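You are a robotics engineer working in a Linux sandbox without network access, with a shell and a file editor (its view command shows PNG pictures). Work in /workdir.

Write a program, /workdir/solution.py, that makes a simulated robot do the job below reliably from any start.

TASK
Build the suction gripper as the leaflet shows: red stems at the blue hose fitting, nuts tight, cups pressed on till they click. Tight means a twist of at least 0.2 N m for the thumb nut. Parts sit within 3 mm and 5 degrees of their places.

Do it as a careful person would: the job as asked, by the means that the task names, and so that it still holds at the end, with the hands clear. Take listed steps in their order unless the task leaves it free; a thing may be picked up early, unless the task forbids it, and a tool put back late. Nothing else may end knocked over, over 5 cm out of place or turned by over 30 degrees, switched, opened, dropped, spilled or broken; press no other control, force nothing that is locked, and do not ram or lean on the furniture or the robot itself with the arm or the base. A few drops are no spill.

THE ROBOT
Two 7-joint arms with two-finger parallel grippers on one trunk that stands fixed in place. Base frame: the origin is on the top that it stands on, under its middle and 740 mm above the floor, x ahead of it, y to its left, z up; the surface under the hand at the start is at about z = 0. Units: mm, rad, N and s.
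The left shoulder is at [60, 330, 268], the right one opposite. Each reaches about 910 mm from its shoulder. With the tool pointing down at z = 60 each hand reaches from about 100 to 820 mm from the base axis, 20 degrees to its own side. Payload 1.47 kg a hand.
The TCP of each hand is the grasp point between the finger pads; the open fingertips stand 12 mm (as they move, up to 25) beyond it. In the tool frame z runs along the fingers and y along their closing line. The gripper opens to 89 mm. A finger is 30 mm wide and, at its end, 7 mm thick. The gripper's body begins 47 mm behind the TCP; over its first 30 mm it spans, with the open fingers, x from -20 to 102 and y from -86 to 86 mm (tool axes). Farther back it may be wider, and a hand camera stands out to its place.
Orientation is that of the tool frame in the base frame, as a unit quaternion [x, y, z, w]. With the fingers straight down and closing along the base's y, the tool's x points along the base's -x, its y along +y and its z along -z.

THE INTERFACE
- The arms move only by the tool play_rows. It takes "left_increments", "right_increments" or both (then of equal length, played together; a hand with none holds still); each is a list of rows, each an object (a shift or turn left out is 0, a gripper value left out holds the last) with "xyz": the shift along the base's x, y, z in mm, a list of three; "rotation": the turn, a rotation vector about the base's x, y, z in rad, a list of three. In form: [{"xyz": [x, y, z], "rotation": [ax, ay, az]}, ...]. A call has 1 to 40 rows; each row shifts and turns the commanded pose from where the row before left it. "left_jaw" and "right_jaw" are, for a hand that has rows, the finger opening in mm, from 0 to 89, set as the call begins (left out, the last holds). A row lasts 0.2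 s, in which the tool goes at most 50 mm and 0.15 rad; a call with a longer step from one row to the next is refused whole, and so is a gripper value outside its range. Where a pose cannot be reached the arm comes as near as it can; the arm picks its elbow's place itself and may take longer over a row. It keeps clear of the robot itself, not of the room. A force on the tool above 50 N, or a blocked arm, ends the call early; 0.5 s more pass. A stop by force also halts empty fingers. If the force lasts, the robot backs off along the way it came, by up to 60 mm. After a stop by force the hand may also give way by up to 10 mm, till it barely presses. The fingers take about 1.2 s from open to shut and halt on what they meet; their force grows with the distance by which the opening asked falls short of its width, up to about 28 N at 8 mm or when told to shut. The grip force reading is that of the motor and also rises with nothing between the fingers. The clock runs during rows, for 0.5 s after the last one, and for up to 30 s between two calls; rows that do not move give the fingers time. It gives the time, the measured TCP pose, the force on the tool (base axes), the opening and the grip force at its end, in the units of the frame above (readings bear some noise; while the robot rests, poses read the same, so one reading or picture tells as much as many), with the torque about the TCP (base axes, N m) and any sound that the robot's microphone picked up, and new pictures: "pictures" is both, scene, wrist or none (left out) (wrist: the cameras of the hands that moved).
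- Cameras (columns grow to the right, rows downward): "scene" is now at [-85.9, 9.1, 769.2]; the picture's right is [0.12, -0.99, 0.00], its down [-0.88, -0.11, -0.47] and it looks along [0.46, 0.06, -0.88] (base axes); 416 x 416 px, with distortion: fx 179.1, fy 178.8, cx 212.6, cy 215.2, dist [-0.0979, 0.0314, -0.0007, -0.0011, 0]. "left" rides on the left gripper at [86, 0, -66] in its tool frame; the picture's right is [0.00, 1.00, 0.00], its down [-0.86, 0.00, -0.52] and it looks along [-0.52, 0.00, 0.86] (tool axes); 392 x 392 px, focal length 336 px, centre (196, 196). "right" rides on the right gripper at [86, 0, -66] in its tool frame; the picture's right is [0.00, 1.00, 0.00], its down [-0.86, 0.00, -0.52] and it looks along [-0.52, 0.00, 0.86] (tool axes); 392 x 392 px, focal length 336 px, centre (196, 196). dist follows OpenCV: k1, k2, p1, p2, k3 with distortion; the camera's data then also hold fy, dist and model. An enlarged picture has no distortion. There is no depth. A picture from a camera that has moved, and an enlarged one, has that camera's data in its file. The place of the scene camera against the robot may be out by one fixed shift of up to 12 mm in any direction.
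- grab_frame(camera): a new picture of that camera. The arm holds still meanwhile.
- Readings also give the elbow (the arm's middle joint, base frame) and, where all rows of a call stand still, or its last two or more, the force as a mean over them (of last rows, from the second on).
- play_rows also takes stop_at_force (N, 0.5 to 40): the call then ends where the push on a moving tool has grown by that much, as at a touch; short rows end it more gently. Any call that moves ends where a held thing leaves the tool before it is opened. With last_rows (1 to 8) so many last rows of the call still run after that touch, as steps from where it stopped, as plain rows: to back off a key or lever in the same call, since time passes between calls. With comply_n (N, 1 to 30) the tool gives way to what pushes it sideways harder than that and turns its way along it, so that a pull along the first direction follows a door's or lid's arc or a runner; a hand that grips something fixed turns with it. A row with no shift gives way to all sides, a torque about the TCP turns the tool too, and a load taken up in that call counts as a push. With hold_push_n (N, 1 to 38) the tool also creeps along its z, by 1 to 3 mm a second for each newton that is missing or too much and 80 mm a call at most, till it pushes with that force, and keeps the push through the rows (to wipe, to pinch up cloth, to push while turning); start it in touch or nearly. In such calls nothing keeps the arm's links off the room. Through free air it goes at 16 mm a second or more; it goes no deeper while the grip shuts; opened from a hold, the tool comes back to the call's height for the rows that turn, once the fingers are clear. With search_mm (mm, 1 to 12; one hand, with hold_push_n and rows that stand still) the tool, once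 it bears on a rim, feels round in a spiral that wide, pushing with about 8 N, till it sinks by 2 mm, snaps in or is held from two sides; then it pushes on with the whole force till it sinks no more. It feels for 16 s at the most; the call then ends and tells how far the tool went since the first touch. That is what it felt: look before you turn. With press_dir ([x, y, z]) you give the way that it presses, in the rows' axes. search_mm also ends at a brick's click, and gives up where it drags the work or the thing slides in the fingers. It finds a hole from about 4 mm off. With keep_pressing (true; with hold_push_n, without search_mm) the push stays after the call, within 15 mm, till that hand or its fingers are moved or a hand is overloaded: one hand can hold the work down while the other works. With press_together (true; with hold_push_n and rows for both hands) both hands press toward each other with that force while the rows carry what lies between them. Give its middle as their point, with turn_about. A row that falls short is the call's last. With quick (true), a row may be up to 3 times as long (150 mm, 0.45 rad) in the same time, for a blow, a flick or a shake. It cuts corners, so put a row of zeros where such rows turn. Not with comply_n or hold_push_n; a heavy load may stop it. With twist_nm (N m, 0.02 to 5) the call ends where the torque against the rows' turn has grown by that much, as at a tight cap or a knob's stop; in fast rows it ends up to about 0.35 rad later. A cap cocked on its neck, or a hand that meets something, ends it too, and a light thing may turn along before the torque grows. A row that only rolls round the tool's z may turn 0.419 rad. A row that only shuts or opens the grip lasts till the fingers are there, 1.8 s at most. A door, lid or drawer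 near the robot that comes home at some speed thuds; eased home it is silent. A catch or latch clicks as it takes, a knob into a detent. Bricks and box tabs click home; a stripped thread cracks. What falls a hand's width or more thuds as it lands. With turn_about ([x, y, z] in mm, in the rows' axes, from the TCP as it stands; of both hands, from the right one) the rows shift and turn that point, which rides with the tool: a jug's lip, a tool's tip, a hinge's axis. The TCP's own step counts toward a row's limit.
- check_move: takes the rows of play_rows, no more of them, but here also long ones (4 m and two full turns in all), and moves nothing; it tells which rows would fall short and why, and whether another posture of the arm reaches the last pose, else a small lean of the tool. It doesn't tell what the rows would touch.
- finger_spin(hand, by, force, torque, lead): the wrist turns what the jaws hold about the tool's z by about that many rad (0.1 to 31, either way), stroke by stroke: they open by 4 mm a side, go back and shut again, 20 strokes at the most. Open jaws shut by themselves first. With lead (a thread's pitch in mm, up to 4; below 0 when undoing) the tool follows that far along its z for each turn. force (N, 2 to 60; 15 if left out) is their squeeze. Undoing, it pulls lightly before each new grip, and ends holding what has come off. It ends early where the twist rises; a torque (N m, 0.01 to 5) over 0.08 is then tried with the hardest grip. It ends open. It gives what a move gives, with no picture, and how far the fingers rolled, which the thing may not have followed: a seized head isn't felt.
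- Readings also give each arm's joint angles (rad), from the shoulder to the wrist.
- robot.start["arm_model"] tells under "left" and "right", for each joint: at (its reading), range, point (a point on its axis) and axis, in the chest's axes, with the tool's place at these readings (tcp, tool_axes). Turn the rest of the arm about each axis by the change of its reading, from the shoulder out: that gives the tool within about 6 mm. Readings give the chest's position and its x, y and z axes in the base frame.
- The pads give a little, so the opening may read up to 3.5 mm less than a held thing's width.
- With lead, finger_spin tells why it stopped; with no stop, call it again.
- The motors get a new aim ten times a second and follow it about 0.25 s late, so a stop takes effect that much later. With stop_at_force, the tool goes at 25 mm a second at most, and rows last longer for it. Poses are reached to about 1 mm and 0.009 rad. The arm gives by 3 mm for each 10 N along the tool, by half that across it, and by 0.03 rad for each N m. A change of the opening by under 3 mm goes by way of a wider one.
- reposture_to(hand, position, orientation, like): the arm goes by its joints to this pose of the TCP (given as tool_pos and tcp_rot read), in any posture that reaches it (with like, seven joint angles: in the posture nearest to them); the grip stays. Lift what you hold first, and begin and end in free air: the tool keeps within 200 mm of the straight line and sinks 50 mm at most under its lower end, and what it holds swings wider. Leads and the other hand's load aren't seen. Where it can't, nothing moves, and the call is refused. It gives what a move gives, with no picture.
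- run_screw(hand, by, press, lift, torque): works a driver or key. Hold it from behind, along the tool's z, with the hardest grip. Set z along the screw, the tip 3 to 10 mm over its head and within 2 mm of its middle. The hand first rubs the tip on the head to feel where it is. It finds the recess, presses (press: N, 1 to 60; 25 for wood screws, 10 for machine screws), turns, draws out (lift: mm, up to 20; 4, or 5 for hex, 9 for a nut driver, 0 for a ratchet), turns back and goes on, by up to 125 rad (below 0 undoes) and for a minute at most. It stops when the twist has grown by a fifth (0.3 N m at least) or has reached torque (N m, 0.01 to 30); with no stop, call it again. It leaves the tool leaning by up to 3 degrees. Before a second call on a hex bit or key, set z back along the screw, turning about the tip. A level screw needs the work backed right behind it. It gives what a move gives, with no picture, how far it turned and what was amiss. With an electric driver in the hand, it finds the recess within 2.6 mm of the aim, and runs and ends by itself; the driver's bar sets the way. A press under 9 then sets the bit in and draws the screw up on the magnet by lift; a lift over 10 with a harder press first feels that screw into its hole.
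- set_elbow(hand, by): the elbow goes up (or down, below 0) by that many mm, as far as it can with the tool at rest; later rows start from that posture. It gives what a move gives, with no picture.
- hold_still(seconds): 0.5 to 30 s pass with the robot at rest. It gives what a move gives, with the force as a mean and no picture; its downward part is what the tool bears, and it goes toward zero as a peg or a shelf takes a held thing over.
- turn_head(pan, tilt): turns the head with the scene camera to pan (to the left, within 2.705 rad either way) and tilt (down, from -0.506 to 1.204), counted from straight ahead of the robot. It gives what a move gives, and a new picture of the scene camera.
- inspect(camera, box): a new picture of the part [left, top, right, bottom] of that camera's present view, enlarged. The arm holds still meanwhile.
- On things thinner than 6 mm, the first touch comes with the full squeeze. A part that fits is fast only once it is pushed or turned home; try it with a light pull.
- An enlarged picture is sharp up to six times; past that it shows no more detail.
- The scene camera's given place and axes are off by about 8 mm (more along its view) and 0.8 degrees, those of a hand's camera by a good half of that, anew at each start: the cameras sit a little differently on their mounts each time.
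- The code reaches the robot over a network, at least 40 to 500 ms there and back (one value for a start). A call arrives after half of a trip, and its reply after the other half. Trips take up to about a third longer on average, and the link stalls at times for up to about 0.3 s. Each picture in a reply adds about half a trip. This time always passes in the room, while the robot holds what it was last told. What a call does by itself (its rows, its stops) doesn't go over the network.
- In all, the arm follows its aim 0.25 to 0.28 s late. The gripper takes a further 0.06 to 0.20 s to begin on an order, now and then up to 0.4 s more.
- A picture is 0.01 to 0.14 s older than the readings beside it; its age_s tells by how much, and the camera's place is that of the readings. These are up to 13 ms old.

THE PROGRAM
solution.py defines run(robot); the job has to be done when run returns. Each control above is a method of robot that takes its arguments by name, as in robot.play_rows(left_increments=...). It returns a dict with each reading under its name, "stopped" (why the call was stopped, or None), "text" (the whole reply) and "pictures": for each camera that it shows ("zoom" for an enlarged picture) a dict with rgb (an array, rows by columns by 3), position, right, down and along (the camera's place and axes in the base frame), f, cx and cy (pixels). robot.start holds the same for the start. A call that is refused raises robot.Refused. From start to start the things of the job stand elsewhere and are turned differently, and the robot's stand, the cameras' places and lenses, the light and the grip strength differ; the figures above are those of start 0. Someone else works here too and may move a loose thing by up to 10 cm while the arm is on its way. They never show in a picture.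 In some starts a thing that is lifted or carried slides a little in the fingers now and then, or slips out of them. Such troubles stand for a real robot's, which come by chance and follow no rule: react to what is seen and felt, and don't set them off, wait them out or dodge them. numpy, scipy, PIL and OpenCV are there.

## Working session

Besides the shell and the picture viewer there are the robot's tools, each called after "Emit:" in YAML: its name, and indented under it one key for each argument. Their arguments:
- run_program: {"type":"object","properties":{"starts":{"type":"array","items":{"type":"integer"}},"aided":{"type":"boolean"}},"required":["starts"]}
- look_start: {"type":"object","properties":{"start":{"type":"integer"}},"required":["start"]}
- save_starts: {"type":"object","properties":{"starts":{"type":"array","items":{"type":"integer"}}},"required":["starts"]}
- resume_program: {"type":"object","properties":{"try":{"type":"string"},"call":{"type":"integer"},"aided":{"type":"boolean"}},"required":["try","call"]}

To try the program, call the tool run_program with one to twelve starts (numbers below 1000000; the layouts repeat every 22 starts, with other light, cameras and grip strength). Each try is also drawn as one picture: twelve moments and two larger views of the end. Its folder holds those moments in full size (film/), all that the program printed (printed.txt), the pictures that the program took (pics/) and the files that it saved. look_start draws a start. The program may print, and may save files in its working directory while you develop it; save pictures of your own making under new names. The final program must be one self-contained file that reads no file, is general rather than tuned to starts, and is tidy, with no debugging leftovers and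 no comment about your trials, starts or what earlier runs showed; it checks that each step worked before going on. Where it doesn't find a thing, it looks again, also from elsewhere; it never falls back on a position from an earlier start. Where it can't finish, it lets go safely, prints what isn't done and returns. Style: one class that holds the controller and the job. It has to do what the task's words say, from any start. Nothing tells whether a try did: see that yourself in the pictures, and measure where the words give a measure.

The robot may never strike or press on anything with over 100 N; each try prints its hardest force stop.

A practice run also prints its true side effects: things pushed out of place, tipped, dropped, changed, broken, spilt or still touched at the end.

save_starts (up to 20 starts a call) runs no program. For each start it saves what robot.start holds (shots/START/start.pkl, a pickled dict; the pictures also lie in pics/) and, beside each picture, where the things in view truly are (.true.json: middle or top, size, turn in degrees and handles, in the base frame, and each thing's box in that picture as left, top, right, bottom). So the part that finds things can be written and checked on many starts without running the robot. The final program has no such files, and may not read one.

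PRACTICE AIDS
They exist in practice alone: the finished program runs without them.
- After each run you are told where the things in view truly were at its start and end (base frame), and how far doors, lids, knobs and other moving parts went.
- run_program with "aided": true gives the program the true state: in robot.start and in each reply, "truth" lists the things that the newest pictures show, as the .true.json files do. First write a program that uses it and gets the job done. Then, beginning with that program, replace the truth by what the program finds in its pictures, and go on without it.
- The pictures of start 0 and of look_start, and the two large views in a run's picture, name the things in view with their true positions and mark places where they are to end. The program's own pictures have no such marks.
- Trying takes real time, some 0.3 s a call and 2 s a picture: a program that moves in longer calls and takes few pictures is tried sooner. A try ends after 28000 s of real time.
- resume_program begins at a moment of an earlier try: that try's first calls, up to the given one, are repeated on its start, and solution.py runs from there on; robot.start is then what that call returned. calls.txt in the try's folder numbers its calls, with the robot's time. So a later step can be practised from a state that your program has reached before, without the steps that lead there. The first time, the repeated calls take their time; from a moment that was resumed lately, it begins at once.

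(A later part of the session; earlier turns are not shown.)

```bash
cd /workdir && cat src/f_room.py
```

```text
# ---------------------------------------------------------------------------- room for the hand
# A tool pose is (x, y, z, yaw, pitch), see tool_axes. Obstacles are clouds of points.
def axes_of(pose):
    return tool_axes(pose[3], pose[4])


def backed_off(pose, distance):
    return np.r_[pose[:3] - distance * axes_of(pose)[:, 2], pose[3:]]


def fingertip(width):
    """How far the fingertips stand beyond the TCP at this opening."""
    return np.sqrt(55.0 ** 2 - (width / 2 - 9.0) ** 2) - 29.7


def hand_boxes(shut, opened):
    """The hand as boxes (low and high corners, tool frame, y >= 0) while it moves between two openings."""
    inner, outer, tip = shut / 2, opened / 2, fingertip(min(max(shut, 18.0), opened))
    return np.array([[[-15.4, inner, -15], [15.4, outer + 7.5, tip]],
                     [[-10, inner, -20], [10, outer + 14.5, tip - 11]],
                     [[-16, inner - 2, -47], [16, outer + 20, -10]],
                     [[-8, 0, -47], [8, outer + 36, -25]],
                     [[-8, 0, -75], [8, min(outer + 53, 87), -38]],
                     [[-29, 0, -85], [29, 55, -44]],
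                     [[-40, 0, -175], [40, 56, -85]],
                     [[-59, 0, -123], [-30, 20, -80]],
                     [[70, 0, -103], [110, 17, -57]],
                     [[30, 0, -130], [85, 10, -80]],
                     [[-52, 0, -300], [52, 52, -175]]], float)


def box_corners(boxes):
    return np.array([[b[i, 0], s * b[1, 1], b[k, 2]] for b in boxes for i in (0, 1) for s in (-1, 1) for k in (0, 1)])


def gaps(boxes, pose, points):
    """For each box of the hand, its distance to the nearest point."""
    q = (points - pose[:3]) @ axes_of(pose)
    q[:, 1] = np.abs(q[:, 1])
    q = q[(np.abs(q[:, 0]) < 170) & (q[:, 1] < 150) & (q[:, 2] < 130) & (q[:, 2] > -360)]
    if not len(q):
        return np.full(len(boxes), 60.0)
    outside = np.maximum(boxes[:, None, 0] - q, q - boxes[:, None, 1])
    return (np.linalg.norm(np.maximum(outside, 0), axis=2) + np.minimum(outside.max(2), 0)).min(1)


def lowest(boxes, pose):
    return pose[2] + (box_corners(boxes) @ axes_of(pose)[2]).min()


def block_points(pose, half_x, half_y, heights, spacing, x=0.0, y=0.0):
    """The top of a block at the last height, and its outline at the others."""
    gx, gy = np.meshgrid(np.linspace(-half_x, half_x, int(2 * half_x / spacing) + 2),
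                         np.linspace(-half_y, half_y, int(2 * half_y / spacing) + 2))
    rim = (np.abs(gx) == half_x) | (np.abs(gy) == half_y)
    layers = [on_floor_plan(pose, x + gx[rim], y + gy[rim], z) for z in heights[:-1]]
    return np.vstack(layers + [on_floor_plan(pose, x + gx.ravel(), y + gy.ravel(), heights[-1])])


def tube_points(start, end, radius, spacing):
    start, end = np.asarray(start, float), np.asarray(end, float)
    across = cross_axes(unit(end - start))
    angles = np.linspace(0, 2 * np.pi, max(8, int(2 * np.pi * radius / spacing)), endpoint=False)
    ring = radius * np.c_[np.cos(angles), np.sin(angles)] @ across
    line = np.linspace(start, end, int(np.linalg.norm(end - start) / spacing) + 2)
    return np.vstack([(line[:, None] + ring).reshape(-1, 3), end + ring / 2, end])


def cross_axes(axis):
    first = unit(np.cross(axis, UP if abs(axis[2]) < 0.9 else [1.0, 0.0, 0.0]))
    return np.array([first, np.cross(axis, first)])


def wall_behind(leaflet, manifold):
    """Pose of the wall that the leaflet leans on; its x points into the wall."""
    back = on_floor_plan(leaflet, 2 * LEAFLET_DEPTH, 0, 0)
    return np.r_[back[:2], manifold[2] + np.pi / 2 * np.sign(np.sin(leaflet[2] - manifold[2]))]


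def fixed_points(manifold, leaflet):
    """The manifold, the leaflet with the wall behind it, and the robot's own feet and mast."""
    clouds = [block_points(manifold, *PLATE_HALF, (27, 38, PLATE_Z), 7), block_points(manifold, 60, 60, (8, 12), 8),
              tube_points(*on_floor_plan(manifold, np.array([110, 144]), 0, 38), 10, 6)]
    for i, j in CORNERS:
        foot = on_floor_plan(manifold, i * STUD_X, j * ROW_Y, PLATE_Z)
        clouds += [tube_points(foot, foot + UP * SPACER, 6.5, 5), tube_points(foot, foot + UP * STUD, 3, 5)]
    x, y = [g.ravel() for g in np.meshgrid(np.linspace(-1, 1, 41), np.linspace(-1, 1, 31))]
    clouds.append(on_floor_plan(leaflet, (1 + x) * LEAFLET_DEPTH, y * LEAFLET_HALF, (1 - np.abs(x)) * LEAFLET_Z))
    y, z = [g.ravel() for g in np.meshgrid(np.arange(-900, 901, 25), np.arange(0, 751, 25))]
    clouds.append(on_floor_plan(wall_behind(leaflet, manifold), 0, y, z))
    for shoulder in SHOULDER.values():
        foot = shoulder * [1, 1, 0]
        clouds += [tube_points(foot, foot + UP * 110, ARM_BASE, 10), tube_points(foot, foot + UP * 330, 56, 14),
                   block_points((*foot[:2], 0), 35, 32, (20, 45, 70), 12, x=-85)]
    clouds += [tube_points([0, 0, 0], [0, 0, 12], 48, 9), tube_points([-10, 0, 0], [-10, 0, 760], 36, 14)]
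    return np.vstack(clouds)


def clear_of_bases(part):
    """The level shift that takes a part well clear of the arms' bases."""
    out = np.vstack([(part_points(part) - shoulder) * [1, 1, 0] for shoulder in SHOULDER.values()])
    nearest = min(out, key=np.linalg.norm)
    return unit(nearest) * max(0.0, ARM_BASE + 20 - np.linalg.norm(nearest))


def wrist_place(hand, pose):
    along = axes_of(pose)[:, 2]
    out = pose[:3] - 247 * along - SHOULDER[hand]
    return SHOULDER[hand] + out - 76 * unit(out - (out @ along) * along)


def limbs(hand, pose, elbow=None):
    """Points along an arm, four each for the upper arm, forearm, wrist, hand and camera. By default the elbow is up."""
    shoulder, wrist = SHOULDER[hand], wrist_place(hand, pose)
    if elbow is None:
        span, out = np.linalg.norm(wrist - shoulder), unit(wrist - shoulder)
        along = np.clip((UPPER_ARM ** 2 - FOREARM ** 2 + span ** 2) / (2 * span), -UPPER_ARM, UPPER_ARM)
        elbow = shoulder + along * out + np.sqrt(UPPER_ARM ** 2 - along ** 2) * unit(UP - out[2] * out)
    joints = np.array([shoulder, elbow, wrist, *pose[:3] + [[0, 0, -247], [0, 0, -30], [70, 0, -80]] @ axes_of(pose).T])
    return np.linspace(joints[:-1], joints[1:], 5, axis=1)[:, 1:].reshape(-1, 3)


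def wrist_roll(hand, pose):
    """How far the last joint is from the middle of its range, with the elbow straight up."""
    return wrap(pose[3] - heading(pose[:3] - 150 * axes_of(pose)[:, 2] - SHOULDER[hand]) + np.pi)


def strain(hand, pose):
    """0 for an easy pose of the arm, 1 at the edge of what it can do."""
    out = wrist_place(hand, pose) - SHOULDER[hand]
    span, roll = np.linalg.norm(out), abs(wrist_roll(hand, pose))
    ends = pose[:3] + np.array([[0, 0, -200], [110, 0, -80]]) @ axes_of(pose).T
    body, camera = np.linalg.norm((ends - SHOULDER[OTHER[hand]])[:, :2], axis=1)
    low_wrist = (pose[4] * np.cos(roll) - 0.6) / 0.45
    return max(0.0, (span - 560) / 72, (260 - span) / 130, (150 - np.hypot(*out[:2])) / 90, (roll - 2.1) / 0.85,
               (260 - body) / 65, (200 - camera) / 65, low_wrist)


def eased(start, end, step):
    """Poses from start to end, slow at both ends, no more than `step` mm or 0.14 rad apart."""
    span = max(np.linalg.norm(end[:3] - start[:3]) / step, np.linalg.norm(end[3:] - start[3:]) / 0.14)
    if span < 0.4:
        return [end]
    count = int(np.ceil(span + 1.2))
    speed = np.minimum(1.0, 0.4 + 0.6 * np.minimum(np.arange(count), np.arange(count)[::-1]))
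    return list(start + np.outer(np.cumsum(speed) / speed.sum(), end - start))


# ---------------------------------------------------------------------------- ways to hold a part
CLEARANCE = np.array([1.5, 1.5, 3, 3, 4, 4, 5, 5, 5, 5, 8])
YAWS = np.arange(24) * np.pi / 12
STAND_OFF = (32, 45)
PITCHES = (0.0, -0.25, 0.25, -0.45, 0.45, -0.58, 0.6, -0.68, 0.8, 0.95)


def room_at(boxes, pose, points, way):
    """What is left over the needed clearance, at a pose and on the way out of it."""
    points = points[np.linalg.norm(points - pose[:3], axis=1) < 400]
    room = 60.0 if lowest(boxes[2:], pose) > 4 else -1.0
    for distance in (0, 12, 28, 50):
        if room < 0:
            break
        room = min(room, (gaps(boxes, np.r_[pose[:3] + distance * way, pose[3:]], points) - CLEARANCE).min())
    return room


def grips_on(part, pitches):
    """The ways in which the pads can close on the part without touching what it lies on.

    Yields (cost, the part in the tool frame, the tool poses that hold it so).
    """
    spec, axis = KINDS[part.kind], part.axes[:, 2]
    (low, high), tip = spec.grip, fingertip(spec.width)
    zone = part.at + np.outer(np.linspace(low, high, 13) - height_of(part.kind) / 2, axis)
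    floor = max(0.0, part.at[2] - hang(part.kind, part.axes))
    stands = np.sin(tilt_of(part)) < 0.12
    all_round = stands and not spec.half
    own, shut = part_points(part), hand_boxes(spec.width + 4, spec.width + 4)

    def grip(yaw, pitch, offset, zone):
        square = stands and pitch == 0
        depth = (high - low) / 2 if square else np.clip((high - low) / 2, 6, 8)
        pose = np.r_[zone[6] - tool_axes(yaw, pitch) @ [offset, 0, tip - depth], yaw, pitch]
        pose = backed_off(pose, max(0.0, floor + 1.5 - lowest(shut[:1], pose)) / np.cos(pitch))
        for rise in (0, 4, 8):
            local = (zone - pose[:3] - UP * rise) @ axes_of(pose)
            covered = np.mean((np.abs(local[:, 0]) < 14) & (local[:, 2] < tip - 2) & (local[:, 2] > -12)) * (high - low)
            if covered > 3.5 and (square or gaps(shut, pose, own - UP * rise).min() > 0.5):
                return 0.06 * abs(offset) + abs(pitch) + 0.2 * max(0.0, min(high - low - 2.5, 11) - covered), pose + [0, 0, rise, 0, 0]
        return None, None

    offsets = (0, 5, -5, 9, -9) if stands else (0, 4, -4, 8, -8, 12, -12, 16, -16)
    off_centres = (0, 35, -35, 55, -55, 75, -75) if spec.half else (0,)
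    for yaw in (0.0,) if all_round else heading(part.axes[:, 0] if spec.half else axis) + np.array([0, np.pi]):
        for off_centre, pitch, offset in product(off_centres, pitches, offsets):
            cost, pose = grip(yaw, pitch, offset, zone + off_centre * part.axes[:, 0])
            if pose is not None:
                yield cost + abs(off_centre) / 15, relative(part, pose[:3], axes_of(pose)), [
                    np.r_[zone[6] + turn(UP * more) @ (pose[:3] - zone[6]), yaw + more, pitch]
                    for more in (YAWS if all_round else (0.0,))]


def righting_pitch(held):
    """The pitch of the tool at which the held part stands upright."""
    pitch = np.arctan2(held.axes[0, 2], -held.axes[2, 2])
    return (pitch + 0.9) % np.pi - 0.9 if held.kind in ("filter", "bar") else pitch


def ways_down(held, slant=0.4):
    """(cost, pitch, height of the TCP) for setting a held part down, the more upright the better.

    slant: how far it may be left to tip into its resting position.
    """
    spec = KINDS[held.kind]
    boxes = hand_boxes(spec.width, spec.width + 14)
    ways = []
    for pitch in np.arange(-0.7, 1.16, 0.05).round(2):
        pose = np.array([0, 0, 0, 0, pitch])
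        part = carried(held, pose[:3], axes_of(pose))
        height = hang(part.kind, part.axes) - part.at[2]
        drop = max(0.0, 1.2 - height - lowest(boxes[:2], pose), 5 - height - lowest(boxes[2:], pose))
        tilts = spec.tilts
        rest = tilts[np.argmin(np.abs(tilts - tilt_of(part)) - 0.1 * (tilts == 0))]
        amiss = abs(rest - tilt_of(part))
        if drop < 20 * slant + 2 and amiss < slant:
            ways.append((work_left(rest) + 8 * amiss + 0.35 * drop + 0.5 * abs(pitch) + 6 * max(0, -0.45 - pitch, pitch - 0.9),
                         pitch, height + drop))
    return sorted(ways)


def work_left(tilt):
    return np.interp(tilt, (0, 0.15, 0.5, 1.6, 3.2), (0, 0, 7, 9, 18))


def seats_on(manifold):
    """The parts in their places, in the leaflet's order.

    entry: how far above its place a part first meets another. cover: the number of the seat that hides it later.
    """
    def seat(kind, x, y, foot, entry, cover=None):
        part = make_part(kind, on_floor_plan(manifold, x, y, PLATE_Z + foot + height_of(kind) / 2), turn(UP * manifold[2]))
        part.entry, part.cover = entry, cover
        return part

    stems, corners = {1: "red stem", -1: "grey stem"}, list(enumerate(CORNERS))
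    seats = [seat("filter", i * PORT_X, j * ROW_Y, -PORT_DEPTH, PORT_DEPTH, 4 + k) for k, (i, j) in corners]
    seats += [seat(stems[i], i * PORT_X, j * ROW_Y, 0, height_of("filter") - PORT_DEPTH, 8 + k % 2) for k, (i, j) in corners]
    seats += [seat("bar", 0, j * ROW_Y, SPACER, height_of("red stem") - SPACER, 10 + k) for k, (i, j) in corners[:2]]
    seats += [seat("nut", i * STUD_X, j * ROW_Y, SPACER + SLAB_Z, STUD - SPACER - SLAB_Z) for i, j in CORNERS]
    return seats + [seat("cup", i * PORT_X, j * ROW_Y, height_of(stems[i]) - BARB, BARB) for i, j in CORNERS[::-1]]


def sits_in(seat, view):
    found = fit_part(seat, [view], (0.5, 0.5, 4, 0.03, 0.03, 0.02))
    return found.score > 0.55 and np.linalg.norm(found.at - seat.at) < 2.7 and tilt_of(found) < 0.08
```

```bash
cd /workdir && cat src/g_core.py
```

```text
class Builder:
    def __init__(self, robot):
        self.robot = robot
        self.readings = dict(robot.start)
        self.aim = {hand: self.measured(hand) for hand in SHOULDER}
        self.mount = {hand: (CAMERA_AT, CAMERA_AXES) for hand in SHOULDER}
        self.pairs = {hand: [] for hand in SHOULDER}
        self.held = {hand: None for hand in SHOULDER}
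        self.scene_shift = np.zeros(3)
        self.manifold = self.leaflet = self.fixed = self.board = None
        self.taken_from = {hand: None for hand in SHOULDER}
        self.loose, self.fitted, self.cluttered, self.failed_grips = [], {}, [], []
        self.seats, self.sounds, self.balks = [], "", Counter()
        self.strays, self.knocks, self.slack_nuts = [], 0, 0
        self.deadline = self.readings["t"] + TIME_ALLOWED

    # ------------------------------------------------------------------------ readings and rows
    def call(self, control, **arguments):
        if self.readings["t"] > self.deadline:
            self.deadline = self.readings["t"] + 200
            raise RuntimeError("the job takes too long")
        reply = getattr(self.robot, control)(**arguments)
        self.readings.update(reply)
        self.sounds += str(reply.get("heard", ""))
        return reply

    def measured(self, hand):
        return (np.array(self.readings[hand + "_tool_pos"], float),
                Rotation.from_quat(self.readings[hand + "_tcp_rot"]).as_matrix())

    def width(self, hand):
        return self.readings[hand + "_grip_width"]

    def pose(self, hand):
        """The aim as a tool pose, its yaw counted on from the last joint's reading."""
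        at, axes = self.aim[hand]
        yaw = heading(axes[:, 1]) - np.pi / 2
        pose = np.r_[at, yaw, np.arctan2(-axes[:, 2] @ level(yaw), -axes[2, 2])]
        joint = self.readings[hand + "_joint angles"][6] * (1 if hand == "left" else -1)
        nominal = heading(at - SHOULDER[hand]) - np.pi + joint
        pose[3] = nominal + wrap(yaw - nominal)
        return pose

    def play(self, hand, steps, jaw=None, **options):
        """Plays (shift, turn) steps as the rows of one call. Returns why it stopped early, or None.

        Raises InterruptedError if the held part has slipped out of the fingers.
        """
        at, axes = self.aim[hand]
        rows, owed_shift, owed_spin = [], np.zeros(3), np.zeros(3)
        for shift, spin in steps:
            owed_shift, owed_spin = owed_shift + shift, owed_spin + spin
            shift, spin = np.round(owed_shift, 1), np.round(owed_spin, 3)
            at, axes, owed_shift, owed_spin = at + shift, turn(spin) @ axes, owed_shift - shift, owed_spin - spin
            rows.append({"xyz": shift.tolist(), "rotation": spin.tolist()})
        if jaw is not None:
            options[hand + "_jaw"] = float(np.clip(jaw, 0, 89))
        stopped = self.call("play_rows", **{hand + "_increments": rows}, **options)["stopped"]
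        now, now_axes = self.measured(hand)
        pushing = "hold_push_n" in options
        if not (stopped or pushing) and (np.linalg.norm(now - at) > 12 or np.linalg.norm(rotvec(now_axes @ axes.T)) > 0.08):
            stopped = "fell short"
        self.aim[hand] = (now, now_axes) if stopped or pushing else (at, axes)
        held = self.held[hand]
        if held is not None and self.width(hand) < KINDS[held.kind].width - 5:
            self.held[hand] = None
            self.strays.append(carried(held, now, now_axes))
            raise InterruptedError(f"a {held.kind} slipped out")
        return stopped

    def steps_to(self, hand, poses):
        frames = [self.aim[hand]] + [(pose[:3], axes_of(pose)) for pose in poses]
        return [(b[0] - a[0], rotvec(b[1] @ a[1].T)) for a, b in zip(frames, frames[1:])]

    def follow(self, hand, poses, jaw=None, **options):
        for first in range(0, len(poses), 40):
            stopped = self.play(hand, self.steps_to(hand, poses[first:first + 40]), jaw, **options)
            if stopped:
                return stopped
        return None

    def shift(self, hand, by, step, jaw=None, spin=np.zeros(3), **options):
        """Moves straight on from the present aim, `step` mm a row."""
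        count = int(np.clip(np.ceil(max(np.linalg.norm(by) / step, np.linalg.norm(spin) / 0.1)), 1, 40))
        return self.play(hand, [(np.asarray(by) / count, spin / count)] * count, jaw, **options)

    def close_in(self, hand, goal, point, way, distances, **options):
        """Brings a point of the tool frame to its place at `goal` from the side `way`, righting the error as it comes."""
        axes = axes_of(goal)
        for distance in distances:
            at, now = self.measured(hand)
            spin = 0.7 * rotvec(axes @ now.T)
            by = goal[:3] + distance * way + axes @ point - (at + turn(spin) @ now @ point)
            stopped = self.shift(hand, by, max(np.linalg.norm(by) / 3, 1.5), spin=spin, **options)
            if stopped:
                return stopped
        return None

    def set_jaw(self, hand, jaw):
        self.shift(hand, np.zeros(3), 1, jaw)

    def glide(self, hand, goal, step=30.0, jaw=None, **options):
        start = self.pose(hand)
        goal = np.r_[goal[:3], start[3] + wrap(goal[3] - start[3]), goal[4]]
        return self.follow(hand, eased(start, goal, step), jaw, **options)

    def roll(self, hand, by, jaw, step=0.41, **options):
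        """Sets the fingers, and then rolls the hand about its own axis; `by` counts anticlockwise from above."""
        count, axis = int(abs(by) / step) + 2, -self.aim[hand][1][:, 2]
        shares = np.r_[0, 0.5, np.ones(count - 2), 0.5] / (count - 1)
        return self.play(hand, [(np.zeros(3), share * by * axis) for share in shares], jaw, **options)

    def trust_readings(self, hand, share):
        """Draws the remembered aim towards the measured pose, so that the two don't drift apart."""
        (at, axes), (now, now_axes) = self.aim[hand], self.measured(hand)
        self.aim[hand] = (at + share * (now - at), turn(share * rotvec(now_axes @ axes.T)) @ axes)

    # ------------------------------------------------------------------------ getting about
    def obstacles(self, but=()):
        parts = [*self.loose, *self.fitted.values(), *filter(None, [self.board])]
        return np.vstack([self.fixed] + [part_points(part) for part in parts if not any(part is other for other in but)])

    def arm(self, hand):
        return limbs(hand, self.pose(hand), np.array(self.readings[hand + "_elbow"]))

    def elbow_room(self, hand, poses):
        """What the arm has to spare in these poses, from the other arm and from the wall."""
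        arms, wall = np.array([limbs(hand, pose) for pose in poses]), wall_behind(self.leaflet, self.manifold)
        before_wall = (np.r_[wall[:2], 0] - arms[:, :12]) @ level(wall[2])
        return min(cdist(arms.reshape(-1, 3), self.arm(OTHER[hand])).min() - 180, before_wall.min() - 80)

    def boxes(self, hand, jaw=None):
        width = self.width(hand)
        boxes = hand_boxes(*sorted((width, width if jaw is None else jaw)))
        if self.held[hand] is not None:
            points = part_points(self.held[hand])
            points[:, 1] = np.abs(points[:, 1])
            boxes = np.vstack([boxes, [[points.min(0) * [1, 0, 1], points.max(0)]]])
        return boxes

    def route(self, hand, goal, jaw=None):
        """Rows up, across and down to the goal, as low as is safe, that keep the last joint within its range."""
        start, shoulder = self.pose(hand), SHOULDER[hand]
        bearing = [heading(pose[:3] - shoulder) for pose in (start, goal)]
        goal = goal.copy()
        goal[3] += 2 * np.pi * np.round((bearing[1] - np.pi + wrist_roll(hand, goal) - goal[3]) / (2 * np.pi))
        radius = [np.linalg.norm((pose[:3] - shoulder)[:2]) for pose in (start, goal)]
        boxes, points = self.boxes(hand, jaw), self.obstacles()
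        spare = min(0.0, self.elbow_room(hand, [start]) - 15)
        if self.elbow_room(hand, [goal]) < spare:
            return None
        least = min(12.0, *[gaps(boxes, pose, points).min() - 1 for pose in (start, goal)])
        step = 45.0 if self.held[hand] is None else 32.0
        near = np.linalg.norm(goal[:2] - start[:2]) < 40
        floor = 0 if near else 85 - min(lowest(boxes, pose) - pose[2] for pose in (start, goal))
        best = None
        for height in (0, 150, 185, 225, 270, 330, 400):
            for bend in (0.0, 1.0):
                ends = [np.r_[p[:2], max(p[2], floor, height, min(start[2], goal[2])), p[3:]] for p in (start, goal)]
                length = np.hypot(radius[1] - radius[0], max(radius) * (bearing[1] - bearing[0]))
                spin = np.linalg.norm(ends[1][3:] - ends[0][3:])
                span = 1.03 * max(np.hypot(length, ends[1][2] - ends[0][2]) / step, spin / 0.14)
                across = []
                for t, *_ in eased(np.zeros(5), np.eye(5)[0], 1 / max(span, 0.1)):
                    pose = ends[0] + t * (ends[1] - ends[0])
                    arc = shoulder + np.interp(t, (0, 1), radius) * level(np.interp(t, (0, 1), bearing))
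                    pose[:2] += bend * (arc[:2] - pose[:2])
                    across.append(pose)
                path = [p for a, b in ((start, ends[0]), (ends[1], goal)) for p in
                        (across if a is ends[1] else []) + (eased(a, b, step) if abs(a[2] - b[2]) > 1 else [])]
                hardest = max(strain(hand, pose) for pose in path)
                if hardest > max(0.95, strain(hand, start), strain(hand, goal)) + 0.05 or self.elbow_room(hand, path) < spare:
                    continue
                room = min(gaps(boxes, pose, points).min() for pose in path)
                if room >= least:
                    return path
                if room > 2 and (best is None or room > best[0]):
                    best = (room, path)

    def can_follow(self, hand, path):
        path = path[::-1][::1 + len(path) // 30][::-1]
        rows = [{"xyz": shift.tolist(), "rotation": spin.tolist()} for shift, spin in self.steps_to(hand, path)]
        return hand + " hand would fall short" not in self.robot.check_move(**{hand + "_increments": rows})

    def raise_elbow(self, hand):
        """Brings the elbow back over the line from shoulder to wrist, away from the walls and the mast."""
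        out = unit((wrist_place(hand, self.pose(hand)) - SHOULDER[hand]) * [1, 1, 0])
        if abs(np.cross(out, self.readings[hand + "_elbow"] - SHOULDER[hand])[2]) > 45:
            self.call("set_elbow", hand=hand, by=300)

    def travel(self, hand, goal, jaw=None, onward=()):
        """Goes to the goal if it can, and if it could go on from there to the poses `onward`."""
        path = self.route(hand, goal, jaw)
        if not path or not self.can_follow(hand, [*path, *onward]):
            return False
        bearings = np.unwrap([heading(wrist_place(hand, pose) - SHOULDER[hand]) for pose in path])
        swept = np.cumsum(np.abs(np.diff(bearings, prepend=bearings[0])))
        legs = np.floor(swept / (swept[-1] + 1e-6) * np.ceil(swept[-1] / 0.9))
        for leg in np.unique(legs):
            stopped = self.follow(hand, [pose for pose, k in zip(path, legs) if k == leg], jaw)
            if stopped and "force" in stopped:
                self.knocks += 1
                if self.knocks > 2:
                    raise RuntimeError("an arm keeps meeting something")
            self.raise_elbow(hand)
            if stopped:
                return False
        self.trust_readings(hand, 0.5)
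        return True

    def reach(self, hand, goal, jaw=None, onward=()):
        self.make_room(OTHER[hand], goal)
        return self.travel(hand, goal, jaw, onward)

    def make_room(self, hand, goal=None):
        """Parks this hand away from the manifold, and from the other arm on its way to `goal`."""
        other, start = OTHER[hand], self.pose(hand)
        way = () if goal is None else np.linspace(self.pose(other), goal, 4)[1:]
        busy = np.vstack([on_floor_plan(self.manifold, 0, 0, np.array([150, 300, 450])), *(limbs(other, pose) for pose in way)])

        def crowding(pose):
            return np.linalg.norm(np.maximum(320 - cdist(limbs(hand, pose), busy).min(1), 0))

        now, roll = crowding(start), np.clip(wrist_roll(hand, start), -2.0, 2.0)
        if now < 70:
            return
        spots = [np.r_[(SHOULDER[hand] + r * level(a))[:2], z, a - np.pi + roll, 0.0]
                 for r, z in ((300, 320), (400, 320), (500, 350)) for a in np.arange(-1.8, 1.81, 0.15)]
        spots = sorted((spot for spot in spots if crowding(spot) < now - 65 and self.elbow_room(hand, [spot]) > 0),
                       key=lambda spot: crowding(spot) + 0.15 * np.linalg.norm(spot[:3] - start[:3]))
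        boxes, points = self.boxes(hand), self.obstacles()
        for spot in islice((spot for spot in spots if gaps(boxes, spot, points).min() > 35), 20):
            if self.travel(hand, spot):
                return

    def stand_clear(self):
        for hand in SHOULDER:
            self.make_room(hand)

    # ------------------------------------------------------------------------ cameras
    def stated_tool(self, picture):
        view = make_view(picture)
        axes = view.axes @ CAMERA_AXES.T
        return view.at - axes @ CAMERA_AT, axes

    def hand_view(self, hand, picture):
        """The picture with its camera's true place: the stated one, tied to the readings and the measured mount."""
        at, axes = self.stated_tool(picture)
        pairs = self.pairs[hand]
        if pairs:
            tilt = turn(np.mean([rotvec(read[1] @ stated[1].T) for read, stated in pairs], 0))
            frames = np.vstack([np.c_[np.eye(3), read[1]] for read, _ in pairs])
            shifts = np.concatenate([read[0] - tilt @ stated[0] for read, stated in pairs])
            shift = np.linalg.solve(frames.T @ frames + np.diag([0, 0, 0, 0.1, 0.1, 0.1]), frames.T @ shifts)
            at, axes = tilt @ at + shift[:3] + axes @ shift[3:], tilt @ axes
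        view = make_view(picture, at + axes @ self.mount[hand][0], axes @ self.mount[hand][1])
        view.tool, view.width, view.bench = (at, axes), self.width(hand), (self.manifold, self.leaflet)
        return view

    def picture(self, camera, eye=None, place=None, radius=None):
        """A new picture; with a place, enlarged to that radius round it as seen from `eye`."""
        if place is None:
            return self.call("grab_frame", camera=camera)["pictures"][camera]
        size = eye.rgb.shape[0]
        half = int(np.clip(eye.f * radius / np.linalg.norm(place - eye.at), size / 12, size / 2))
        u, v = np.clip(np.round(project(eye, place)), half, size - half).astype(int).tolist()
        return self.call("inspect", camera=camera, box=[u - half, v - half, u + half, v + half])["pictures"]["zoom"]

    def eye(self, hand, tool=None):
        at, axes = tool or self.measured(hand)
        return Record(at=at + axes @ self.mount[hand][0], axes=axes @ self.mount[hand][1], f=CAMERA_F,
                      centre=np.full(2, CAMERA_PX / 2 - 0.5), rgb=np.empty((CAMERA_PX, CAMERA_PX, 0)))

    def look(self, hand, place=None, radius=None):
        return self.hand_view(hand, self.picture(hand, self.eye(hand), place, radius))

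    def look_from_head(self, place=None, radius=None):
        view = make_view(self.picture("scene", self.head, place, radius))
        view.at = view.at + self.scene_shift
        return view

    # ------------------------------------------------------------------------ finding the work
    def find_bench(self):
        pan, tilt = self.readings["head pan, tilt"]
        picture = self.robot.start["pictures"]["scene"]
        for turned in (0.0, 0.3, -0.3, None):
            self.head = make_view(picture)
            self.manifold = find_manifold(self.head, np.array([330.0, 0.0]), 340)
            self.leaflet = None if self.manifold is None else find_leaflet(self.head, self.manifold)
            if self.leaflet is not None:
                self.fixed = fixed_points(self.manifold, self.leaflet)
                return
            if turned is None:
                raise RuntimeError("the manifold and its leaflet were not found")
            for hand, side in (("left", 1), ("right", -1)):
                self.glide(hand, self.pose(hand) + [-20, side * 40, 30, 0, 0])
            picture = self.call("turn_head", pan=pan + turned, tilt=tilt)["pictures"]["scene"]

    def calibrate(self, hand):
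        """Measures where the camera sits on the hand, and the manifold's pose, from views of the four ports."""
        manifold, shots = self.manifold, []
        way = -1 if wrist_roll(hand, self.pose(hand)) > 0 else 1
        plan = [(0, 0, 215, -2.0), (-60, 0, 165, -2.0), (60, 0, 165, -1.4), (0, 0, 100, -0.5), (-40, -40, 190, 0.6),
                (40, 0, 120, 1.6), (0, 0, 200, 1.0), (-50, 0, 140, 0.0), (50, 0, 140, -1.0)]
        for x, y, height, roll in plan:
            at = on_floor_plan(manifold, x, y, PLATE_Z + height)
            pose = np.r_[at, heading(at - SHOULDER[hand]) - np.pi + way * roll, 0.0]
            if strain(hand, pose) > 0.9 or not self.reach(hand, pose, 89):
                continue
            self.call("hold_still", seconds=0.5)
            picture = self.picture(hand, self.eye(hand), np.r_[manifold[:2], PLATE_Z], 85 if shots else 115)
            self.pairs[hand].append((self.measured(hand), self.stated_tool(picture)))
            seen, rims = sight_ports(self.hand_view(hand, picture), manifold)
            if len(rims) >= 2:
                shots.append((picture, rims))
                manifold = seen
            if len(shots) >= 6:
                break
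        if len(shots) < 4:
            raise RuntimeError(f"the {hand} camera could not be measured on the manifold")
        sightings = [(*self.hand_view(hand, picture).tool, k, ray) for picture, rims in shots for k, ray in rims.items()]
        self.mount[hand], manifold, error = solve_mount(sightings, manifold)
        if error > 0.6:
            raise RuntimeError(f"the views of the {hand} camera do not agree")
        self.manifold = manifold
```

```bash
cd /workdir && cat src/h_track.py src/i_handle.py
```

```text
    def survey(self):
        """Ties the head's camera to the manifold, and looks over the bench with it."""
        self.stand_clear()
        view = self.look_from_head(np.r_[self.manifold[:2], PLATE_Z], 170)
        seen = find_ports(view, self.manifold)[1]
        if seen is not None:
            self.scene_shift = self.scene_shift + np.r_[self.manifold[:2] - seen[:2], 0]
        view = self.look_from_head(on_floor_plan(self.leaflet, 40, 0, 110), 280)
        self.leaflet = find_leaflet(view, self.manifold, self.leaflet)
        self.fixed = fixed_points(self.manifold, self.leaflet)
        self.board = find_board(self.look_from_head(on_floor_plan(self.manifold, 280, 0, 0), 300), self.manifold, self.leaflet)
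        for view in self.head_views():
            self.note(view)

    def head_views(self):
        for x in (0, 350, -350):
            for y in (-130, 120):
                yield self.look_from_head(on_floor_plan(self.manifold, x, y, 0), 215)

    # ------------------------------------------------------------------------ keeping track of the loose parts
    def taken(self):
        return [*self.fitted.values(), *(carried(part, *self.measured(hand)) for hand, part in self.held.items() if part)]

    def is_loose(self, part):
        return any(other is part for other in self.loose)

    def forget(self, part):
        self.loose = [other for other in self.loose if other is not part]

    def in_sight(self, view, part, share=0.9):
        points = part_points(part)
        shown = in_picture(view, project(view, points), 3) & ~masked(view, points)
        shown &= ~out_of_sight(view.at, points + UP, self.manifold, self.leaflet)
        return shown.mean() > share

    def note(self, view, thorough=False):
        """Brings the list of loose parts up to date with a picture."""
        close = hasattr(view, "tool")
        error = 4.0 if close else 8.0
        odd = [part for part in self.loose if close and (part.at[2] > PLATE_Z or tilt_of(part) > 0.3)
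               and fit_part(part, [view], (3, 3, 1, 0.05, 0.05, 0.1)).score > 0.55]
        toppled = thorough or any(part.kind == "grey stem" and tilt_of(part) > 0.3 for part in self.loose)
        seen = detect(view, KIT, self.manifold, self.leaflet, self.taken() + odd, toppled)
        for part in [part for part in self.loose if not any(part is other for other in odd)]:
            alike = [other for other in seen if other.kind == part.kind and separation(other, part) < 22]
            again = min(alike, key=lambda other: separation(other, part), default=None)
            seen = [other for other in seen if other is not again]
            if again is not None and again.score > (0.3 if KINDS[part.kind].hue is not None else 0.5):
                moved = np.linalg.norm(again.at - part.at) > 3 * error
                if again.score > 0.62 and (moved or error <= part.error) and self.in_sight(view, again, 0.7):
                    vars(part).update(vars(again), error=error)
            elif close and self.in_sight(view, part) and (KINDS[part.kind].hue is None or filling(part, view) < 0.2):
                covers = [other for other in self.loose + self.taken() if other is not part and other.kind != "bar"]
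                if part.kind == "bar" or not any(crosses(view.at, part.at, other) for other in covers):
                    self.forget(part)
        for part in seen:
            if part.score > {"grey stem": 0.68, "bar": 0.62}.get(part.kind, 0.55) - 0.13 * thorough:
                part.error = error
                self.loose.append(part)
        if close and self.board is not None and self.in_sight(view, self.board, 0.3):
            board = fit_part(self.board, [view], (4, 4, 0.02, 0.002, 0.002, 0.03), reaches=(8, 5, 3, 2))
            self.board = board if board.score > 0.4 else self.board

    def go_and_look(self, hand, place, distance, yaw=None, unlike=None, radius=None):
        """A view of the place, taken near this yaw and from another side than the view `unlike`; None if there is none."""
        yaw, now = self.pose(hand)[3] if yaw is None else yaw, self.pose(hand)[3]
        jaw = 89 if self.held[hand] is None else None
        sight = CAMERA_AXES @ ([0, 0, 1] if self.held[hand] is None else PAST_THE_LOAD)
        boxes, points, options = self.boxes(hand, jaw), self.obstacles(), []
        for far in (1.0, 1.25, 1.55):
            for pitch in (0.0, -0.3, 0.3, -0.55):
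                for aside in YAWS - np.pi:
                    axes = tool_axes(yaw + aside, pitch)
                    along = axes @ sight
                    eye = place - distance * far * along
                    pose = np.r_[eye - axes @ CAMERA_AT, yaw + aside, pitch]
                    if strain(hand, pose) < 0.92 and (unlike is None or along @ unit(place - unlike.at) < 0.91):
                        swing = abs(wrist_roll(hand, pose) - wrist_roll(hand, np.r_[pose[:3], now, 0]))
                        cost = 0.6 * abs(aside) + 0.15 * swing + 2 * abs(pitch) + 3 * far + 2 * strain(hand, pose) ** 2
                        options.append((cost, pose, eye))
        failed = []
        for _, pose, eye in sorted(options, key=lambda option: option[0]):
            ring = place + [[0, 0, 6], [7, 0, 0], [-7, 0, 0], [0, 7, 0], [0, -7, 0]]
            if place[2] < PLATE_Z and out_of_sight(eye, ring, self.manifold, self.leaflet).sum() > 1:
                continue
            if len(failed) < 8 and all(np.linalg.norm(eye - other) > 60 for other in failed):
                if lowest(boxes, pose) > 72 and gaps(boxes, pose, points).min() > 12:
                    if self.reach(hand, pose, jaw):
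                        return self.look(hand, place if radius else None, radius)
                    failed.append(eye)
        return None

    def nearest_hand(self, place):
        return min(SHOULDER, key=lambda hand: abs(np.linalg.norm((place - SHOULDER[hand])[:2]) - 330))

    def views_of(self, place, distance, count):
        """Close views of a place, each from another side."""
        first, view = self.nearest_hand(place), None
        for k in range(count):
            for hand in (first, OTHER[first]):
                new = self.go_and_look(hand, place, distance, self.pose(hand)[3] + 2.1 * (k > 0), view)
                if new is not None:
                    view = new
                    yield view
                    break

    def views_in_search(self, kind, near):
        """(view, whether to look hard): round `near`, from the head, and then all over the bench with the hands."""
        for again in (False, True):
            thorough = again or near is not None
            for place in [near] * (near is not None) + [np.r_[self.manifold[:2], PLATE_Z]] * again:
                yield from ((view, True) for view in self.views_of(place, 300, 3))
            self.stand_clear()
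            yield from ((view, thorough) for view in self.head_views())
            side = 1 if kind in ("filter", "cup") else -1
            rows = ((-200, 0, 170), (-280, -100, 90))[again]
            places = [on_floor_plan(self.manifold, side * x, y, 0) for k, x in enumerate((230, 460, 0, -230, -460, 660, -660))
                      for y in rows[::(1, -1)[k % 2]]]
            for place in places:
                yield from ((view, thorough) for view in self.views_of(place, 330, 1))

    def count(self, kind):
        return sum(part.kind == kind for part in self.loose)

    def search(self, kind, near, most=None):
        """Looks for one more part of this kind, in `most` pictures. Returns whether it found one."""
        known = self.count(kind)
        for view, thorough in islice(self.views_in_search(kind, near), most):
            self.note(view, thorough)
            if self.count(kind) > known:
                return True
        return False

    def track_down(self, stray):
        """Looks where a part that fell has come to rest: on the seat below it, or round there."""
        for seat in (self.seats[number] for number in self.open_seats()):
            if seat.kind == stray.kind and np.linalg.norm((seat.at - stray.at)[:2]) < 25:
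                views = list(self.views_of(seat.at + UP * seat.entry / 2, 260 if seat.kind == "bar" else 180, 2))
                fits = [fit_part(make_part(seat.kind, seat.at + UP * rise, seat.axes), views, (2, 2, 3, 0.1, 0.1, 0.05))
                        for rise in np.arange(0, seat.entry + 3, 3.0) if views]
                if fits and max(fit.score for fit in fits) > 0.55:
                    self.loose.append(max(fits, key=lambda fit: fit.score))
                    return
        self.search(stray.kind, np.r_[stray.at[:2], 20], 9)

    def examine(self, part, hand, yaw=None):
        """Measures a part and its neighbours from two sides. Returns whether it is there."""
        distance, views = 290 if part.kind == "bar" else 185, []
        yaws = [None, None] if yaw is None else [yaw + 0.9 * np.sign(wrap(self.pose(hand)[3] - yaw)), yaw]
        for yaw in yaws:
            unlike = views[0] if views else None
            view = self.go_and_look(hand, part.at, distance, yaw, unlike) or self.go_and_look(OTHER[hand], part.at, distance, None, unlike)
            if view is None:
                self.forget(part)
            else:
                self.note(view)
            if not self.is_loose(part):
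                return False
            views.append(view)
        for other in self.loose:
            near = min(separation(other, part), separation(part, other)) < 85
            if other is part or near and all(self.in_sight(view, other, 0.7) for view in views):
                found = locate(other, views)
                if found.score > (0.55 if KINDS[other.kind].hue is None else 0.45):
                    vars(other).update(vars(found))
                elif other is part:
                    self.forget(part)
        for other in sorted(self.loose, key=lambda other: (other is not part, other.error)):
            for twin in self.loose if self.is_loose(other) else ():
                if twin is not other and twin.kind == other.kind and separation(twin, other) < radius_of(other.kind):
                    self.forget(twin)
        return self.is_loose(part)

    # ------------------------------------------------------------------------ taking and setting down
    def grips(self, part, seat, but=()):
        """The ways to take a part, the best first; `direct` ones go straight to the seat, the others back to the bench."""
        width, queue = KINDS[part.kind].width, []
        fitting = self.fitting_costs(seat) if seat is not None else {}
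        relay = 2.5 + 5 * (part.kind == "bar") + 1.5 * self.balks["relay"] * (tilt_of(part) < 0.2)
        for cost, held, poses in grips_on(part, PITCHES if tilt_of(part) < 0.2 else np.arange(-6, 11) / 10):
            lean = abs(righting_pitch(held))
            plans = [(False, relay + way[0]) for way in ways_down(held, 0.3)[:1]]
            if seat is not None and lean < (0.5 if part.kind == "bar" else 0.2) and abs(held.at[0]) < 25:
                plans.append((True, 6 * lean))
            for hand, pose in ((hand, pose) for hand in SHOULDER for pose in poses):
                effort = strain(hand, pose)
                if effort < 0.97:
                    swing = abs(wrist_roll(hand, pose) - wrist_roll(hand, self.pose(hand)))
                    total = cost + 3 * effort ** 2 + 0.1 * swing + np.linalg.norm(pose[:2] - SHOULDER[hand][:2]) / 500
                    queue += [Record(cost=total + extra + more + (fitting[hand] if direct else 0), hand=hand, pose=pose,
                                     jaw=width + spare, held=held, direct=direct)
                              for direct, extra in plans for spare, more in ((15, 0.0), (7, 0.8))]
        queue = sorted((grip.cost, k, False, grip) for k, grip in enumerate(queue))
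        points, seatable = self.obstacles([part, *but]), {}
        while queue:
            cost, k, checked, grip = heapq.heappop(queue)
            if any(hand == grip.hand and np.linalg.norm((grip.pose - pose) * [1, 1, 1, 0, 160]) < 14
                   and abs(wrap(grip.pose[3] - pose[3])) < 0.4 for hand, pose in self.failed_grips):
                continue
            if checked:
                yield grip
                continue
            room = room_at(hand_boxes(width, grip.jaw), grip.pose, points, -axes_of(grip.pose)[:, 2])
            key = grip.hand, id(grip.held)
            if room >= 0 and grip.direct and key not in seatable:
                seatable[key] = self.seat_pose(grip.hand, grip.held, seat, but=[part, *but])[1] is not None
            if room >= 0 and (not grip.direct or seatable[key]):
                heapq.heappush(queue, (cost + 4 / (1 + min(room, 10)) - 4 / 11, k, True, grip))

    def fitting_costs(self, seat):
        """For each hand, how much harder than the other one it finds it to fill this seat."""
        held = next(grips_on(seat, (0.0,)))[1]
        costs = {hand: min(self.seat_pose(hand, held, seat)[0], 20) + 2 * self.balks[hand] for hand in SHOULDER}
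        return {hand: cost - min(costs.values()) for hand, cost in costs.items()}

    def best_grip(self, part, seat, but=()):
        return next(self.grips(part, seat, but), None)

    def approach(self, part, grip):
        self.failed_grips.append((grip.hand, grip.pose))
        return self.reach(grip.hand, backed_off(grip.pose, STAND_OFF[part.kind.endswith("stem")]), grip.jaw, [grip.pose])

    def take(self, part, grip):
        """From just before the part, grips it and lifts it. Returns whether the hand holds it."""
        hand, pose, width = grip.hand, grip.pose, KINDS[part.kind].width
        way, tip = -axes_of(pose)[:, 2], np.array([0, 0, fingertip(width)])
        view = self.look(hand, *(() if part.kind == "bar" else (part.at, 45)))
        again = fit_part(part, [view], (1.0, 1.0, 0.2, 0.01, 0.01, 0.01), reaches=(2, 1.2, 1))
        if again.score < min(0.4, 0.6 * part.score):
            part.error = 8.0
            self.note(self.look(hand))
            self.glide(hand, backed_off(pose, 90))
            return False
        pose = np.r_[pose[:3] + (again.at - part.at) * [1, 1, 0], pose[3:]]
        if self.close_in(hand, pose, tip, way, (9, 0), stop_at_force=4):
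            self.glide(hand, backed_off(pose, 90))
            part.error = 8.0
            return False
        self.set_jaw(hand, 0)
        held = relative(again, *self.measured(hand))
        held.at[1] = 0.0
        self.forget(part)
        if not width - 5 < self.width(hand) < width + 3:
            self.let_go(hand, grip.jaw + 6, way)
            part.error = 8.0
            self.loose.append(part)
            return False
        self.held[hand], self.failed_grips, away = held, [], clear_of_bases(again)
        self.check_held(hand, fresh=True)
        if away.any():
            self.shift(hand, away + 2 * UP, 4, stop_at_force=5)
        self.taken_from[hand] = np.r_[self.pose(hand)[:2], pose[2:]]
        self.shift(hand, 6 * UP, 3)
        self.glide(hand, backed_off(self.pose(hand), STAND_OFF[part.kind.endswith("stem")] + 50 * (part.at[2] > PLATE_Z)), 15)
        return True

    def check_held(self, hand, fresh=False):
        """Measures anew how the part sits in the fingers: before the lift it may be off sideways, later it may have slid."""
        held = self.held[hand]
        expected = carried(held, *self.measured(hand))
        view = self.look(hand, *(() if held.kind == "bar" else (expected.at, 16 + 0.6 * height_of(held.kind))))
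        expected, closing, wide = carried(held, *view.tool), view.tool[1][:, 1], (8, 6, 4, 3, 2, 1.2, 1)
        frame = np.c_[np.cross(closing, UP), closing, UP]
        likely = (4, 0.4) if fresh else (0.4, 4)
        fits = [fit_part(expected, [view], (aside, 0.25, down, 0.005, tilt, 0.005), frame, reaches)
                for aside, down, tilt, reaches in ((0.4, 0.4, 0.01, (1.5, 1.2, 1)), (*likely, 0.01, wide),
                                                   (*(likely if held.kind == "bar" else (4, 4)), 0.2, wide))]
        doubts = (0, 0.05, 0.07 if KINDS[held.kind].hue is None else 0.18)
        self.held[hand] = relative(fits[np.argmax([fit.score - doubt for fit, doubt in zip(fits, doubts)])], *view.tool)

    def let_go(self, hand, jaw, way=UP, distance=45):
        self.held[hand] = None
        self.set_jaw(hand, jaw)
        self.shift(hand, 12 * way, 6)
        self.shift(hand, (distance - 12) * way, 17)

    def free_spots(self, hand, held):
        """(pose of the tool, place) for setting the held part down on the open bench, the best first."""
        boxes = hand_boxes(KINDS[held.kind].width, KINDS[held.kind].width + 14)
        points = self.obstacles()
        low = cKDTree(np.vstack([points[points[:, 2] < 90][:, :2], *self.cluttered]))
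        places = on_floor_plan(self.manifold, *np.mgrid[-420:421:30, -300:151:30].reshape(2, -1), 0)
        places = places[places[:, 0] > 110]
        space = low.query(places[:, :2])[0]
        here, options = self.measured(hand)[0], []
        for place, clear in zip(places[space > 50], space[space > 50]):
            own, other = [np.linalg.norm((place - SHOULDER[side])[:2]) for side in (hand, OTHER[hand])]
            cost = np.linalg.norm(place - here) / 500 + 60 / min(clear, 110) + max(0, 240 - np.linalg.norm(place)) / 60
            cost += sum(max(0, 290 - r, r - 560) for r in (own, other)) / 80 + max(0, own - other) / 120
            options.append((cost, place))
        spots, ways, roll_now = [], ways_down(held)[:3], wrist_roll(hand, self.pose(hand))
        for (cost, place), (extra, pitch, height), yaw in product(sorted(options, key=lambda option: option[0])[:50], ways, YAWS[::2]):
            pose = np.r_[place[:2] - (tool_axes(yaw, pitch) @ held.at)[:2], height, yaw, pitch]
            effort, roll = strain(hand, pose), wrist_roll(hand, pose)
            awkward = 2 * effort ** 2 + 0.1 * abs(roll - roll_now) + max(0.0, abs(roll) - 1.0) * (abs(pitch) > 0.3)
            if effort < 0.85:
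                spots.append((cost + extra + awkward, pose, place))
        for _, pose, place in sorted(spots, key=lambda spot: spot[0]):
            footprint = part_points(carried(held, pose[:3], axes_of(pose)))[:, :2]
            if all(np.linalg.norm(place[:2] - other) > 45 for other in self.cluttered) and low.query(footprint)[0].min() > 22:
                if room_at(boxes, pose, points, UP) > 10:
                    yield pose, place

    def set_down(self, hand):
        """Sets the held part down on bare bench, as upright as the grip allows, or else where it came from."""
        bare = None
        for pose, place in islice(self.free_spots(hand, self.held[hand]), 12):
            if bare is None or np.linalg.norm(bare - place) > 1:
                view = self.go_and_look(hand, place, 260, pose[3])
                if view is None or not is_bare(view, place, self.taken()):
                    self.cluttered.append(place[:2])
                    continue
                bare = place
            if self.reach(hand, pose + [0, 0, 30, 0, 0], onward=[pose]):
                self.check_held(hand)
                ways = ways_down(self.held[hand]) or [(0, *pose[[4, 2]])]
                _, pitch, height = min(ways, key=lambda way: way[0] + 12 * abs(way[1] - pose[4]))
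                if self.put_down(hand, np.r_[pose[:2], height, pose[3], pitch]):
                    return
                self.cluttered.append(place[:2])
        pose, self.cluttered = self.taken_from[hand], []
        if not (self.reach(hand, backed_off(pose, 45) + [0, 0, 7, 0, 0]) and self.put_down(hand, pose)):
            raise RuntimeError("there is no place to set a part down")

    def put_down(self, hand, pose):
        """Lowers the held part and lets go of it, unless it meets something high up. Returns whether it let go."""
        above = self.pose(hand)
        self.glide(hand, pose + [0, 0, 7, 0, 0], 10, stop_at_force=4)
        self.shift(hand, UP * (pose[2] - 0.7 - self.measured(hand)[0][2]), 1.2, stop_at_force=2)
        if self.measured(hand)[0][2] > pose[2] + 12:
            self.glide(hand, above, 10)
            return False
        part = carried(self.held[hand], *self.measured(hand))
        part.error = 8.0
        self.let_go(hand, KINDS[part.kind].width + 14, unit(UP - axes_of(pose)[:, 2]), 60)
        self.loose.append(part)
        return True

    def in_the_way(self, part, seat):
        """A part that lies on this one, or that keeps the fingers from it; a fitted bar has to come off for that."""
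        if part.kind == "bar" and part.at[2] > PLATE_Z and self.best_grip(part, seat) is None:
            for number in [number for number, other in self.fitted.items() if other.kind == "bar"]:
                bar = self.fitted.pop(number)
                self.loose.append(make_part("bar", bar.at, bar.axes))
                return self.loose[-1]
        near = [other for other in self.loose if other is not part and other.kind != "bar"
                and separation(other, part) < 70 and other.at[2] > part.at[2] - 30]
        for other in near if part.kind == "bar" else ():
            local = np.abs((part_points(other) - part.at) @ part.axes)
            if np.any(np.all(local[:, :2] < np.add(KINDS["bar"].half, 4), 1)):
                return other

        def can_take(but):
            grip = self.best_grip(part, seat, but)
            return grip is not None and (grip.direct or part.kind != "bar")

        if not near or can_take([]) or not can_take(near):
            return None
        return next((other for other in near if can_take([other])), min(near, key=lambda other: separation(other, part)))

    def fetch(self, seat):
        """Takes a part for this seat, first moving and turning it, or what is in its way, as needed. Returns the hand."""
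        blocker, snags, lost_at = None, Counter(), None

        def trouble(part):
            work = np.linalg.norm(part.at - seat.at) / 300 + work_left(tilt_of(part)) / 30 + snags[id(part)]
            return work - part.score - 1.5 * (part.at[2] > PLATE_Z)

        for _ in range(20):
            if not self.count(seat.kind) and not self.search(seat.kind, lost_at):
                raise RuntimeError(f"no {seat.kind} is to be found")
            part = blocker or min((part for part in self.loose if part.kind == seat.kind), key=trouble)
            aim = None if blocker else seat
            grip, blocker = self.best_grip(part, aim), None
            if not self.examine(part, grip.hand if grip else self.nearest_hand(part.at), grip and grip.pose[3]):
                lost_at = part.at
                continue
            snags[id(part)] += 0.3
            blocker = self.in_the_way(part, aim)
            if blocker:
                continue
            grip = next((grip for grip in islice(self.grips(part, aim), 16) if self.approach(part, grip)), None)
            if grip is None:
                self.failed_grips = []
            elif self.take(part, grip):
                if grip.direct:
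                    return grip.hand
                self.balks["relay"] += tilt_of(part) < 0.2 and aim is not None
                self.set_down(grip.hand)
        raise RuntimeError(f"no {seat.kind} could be picked up")
```

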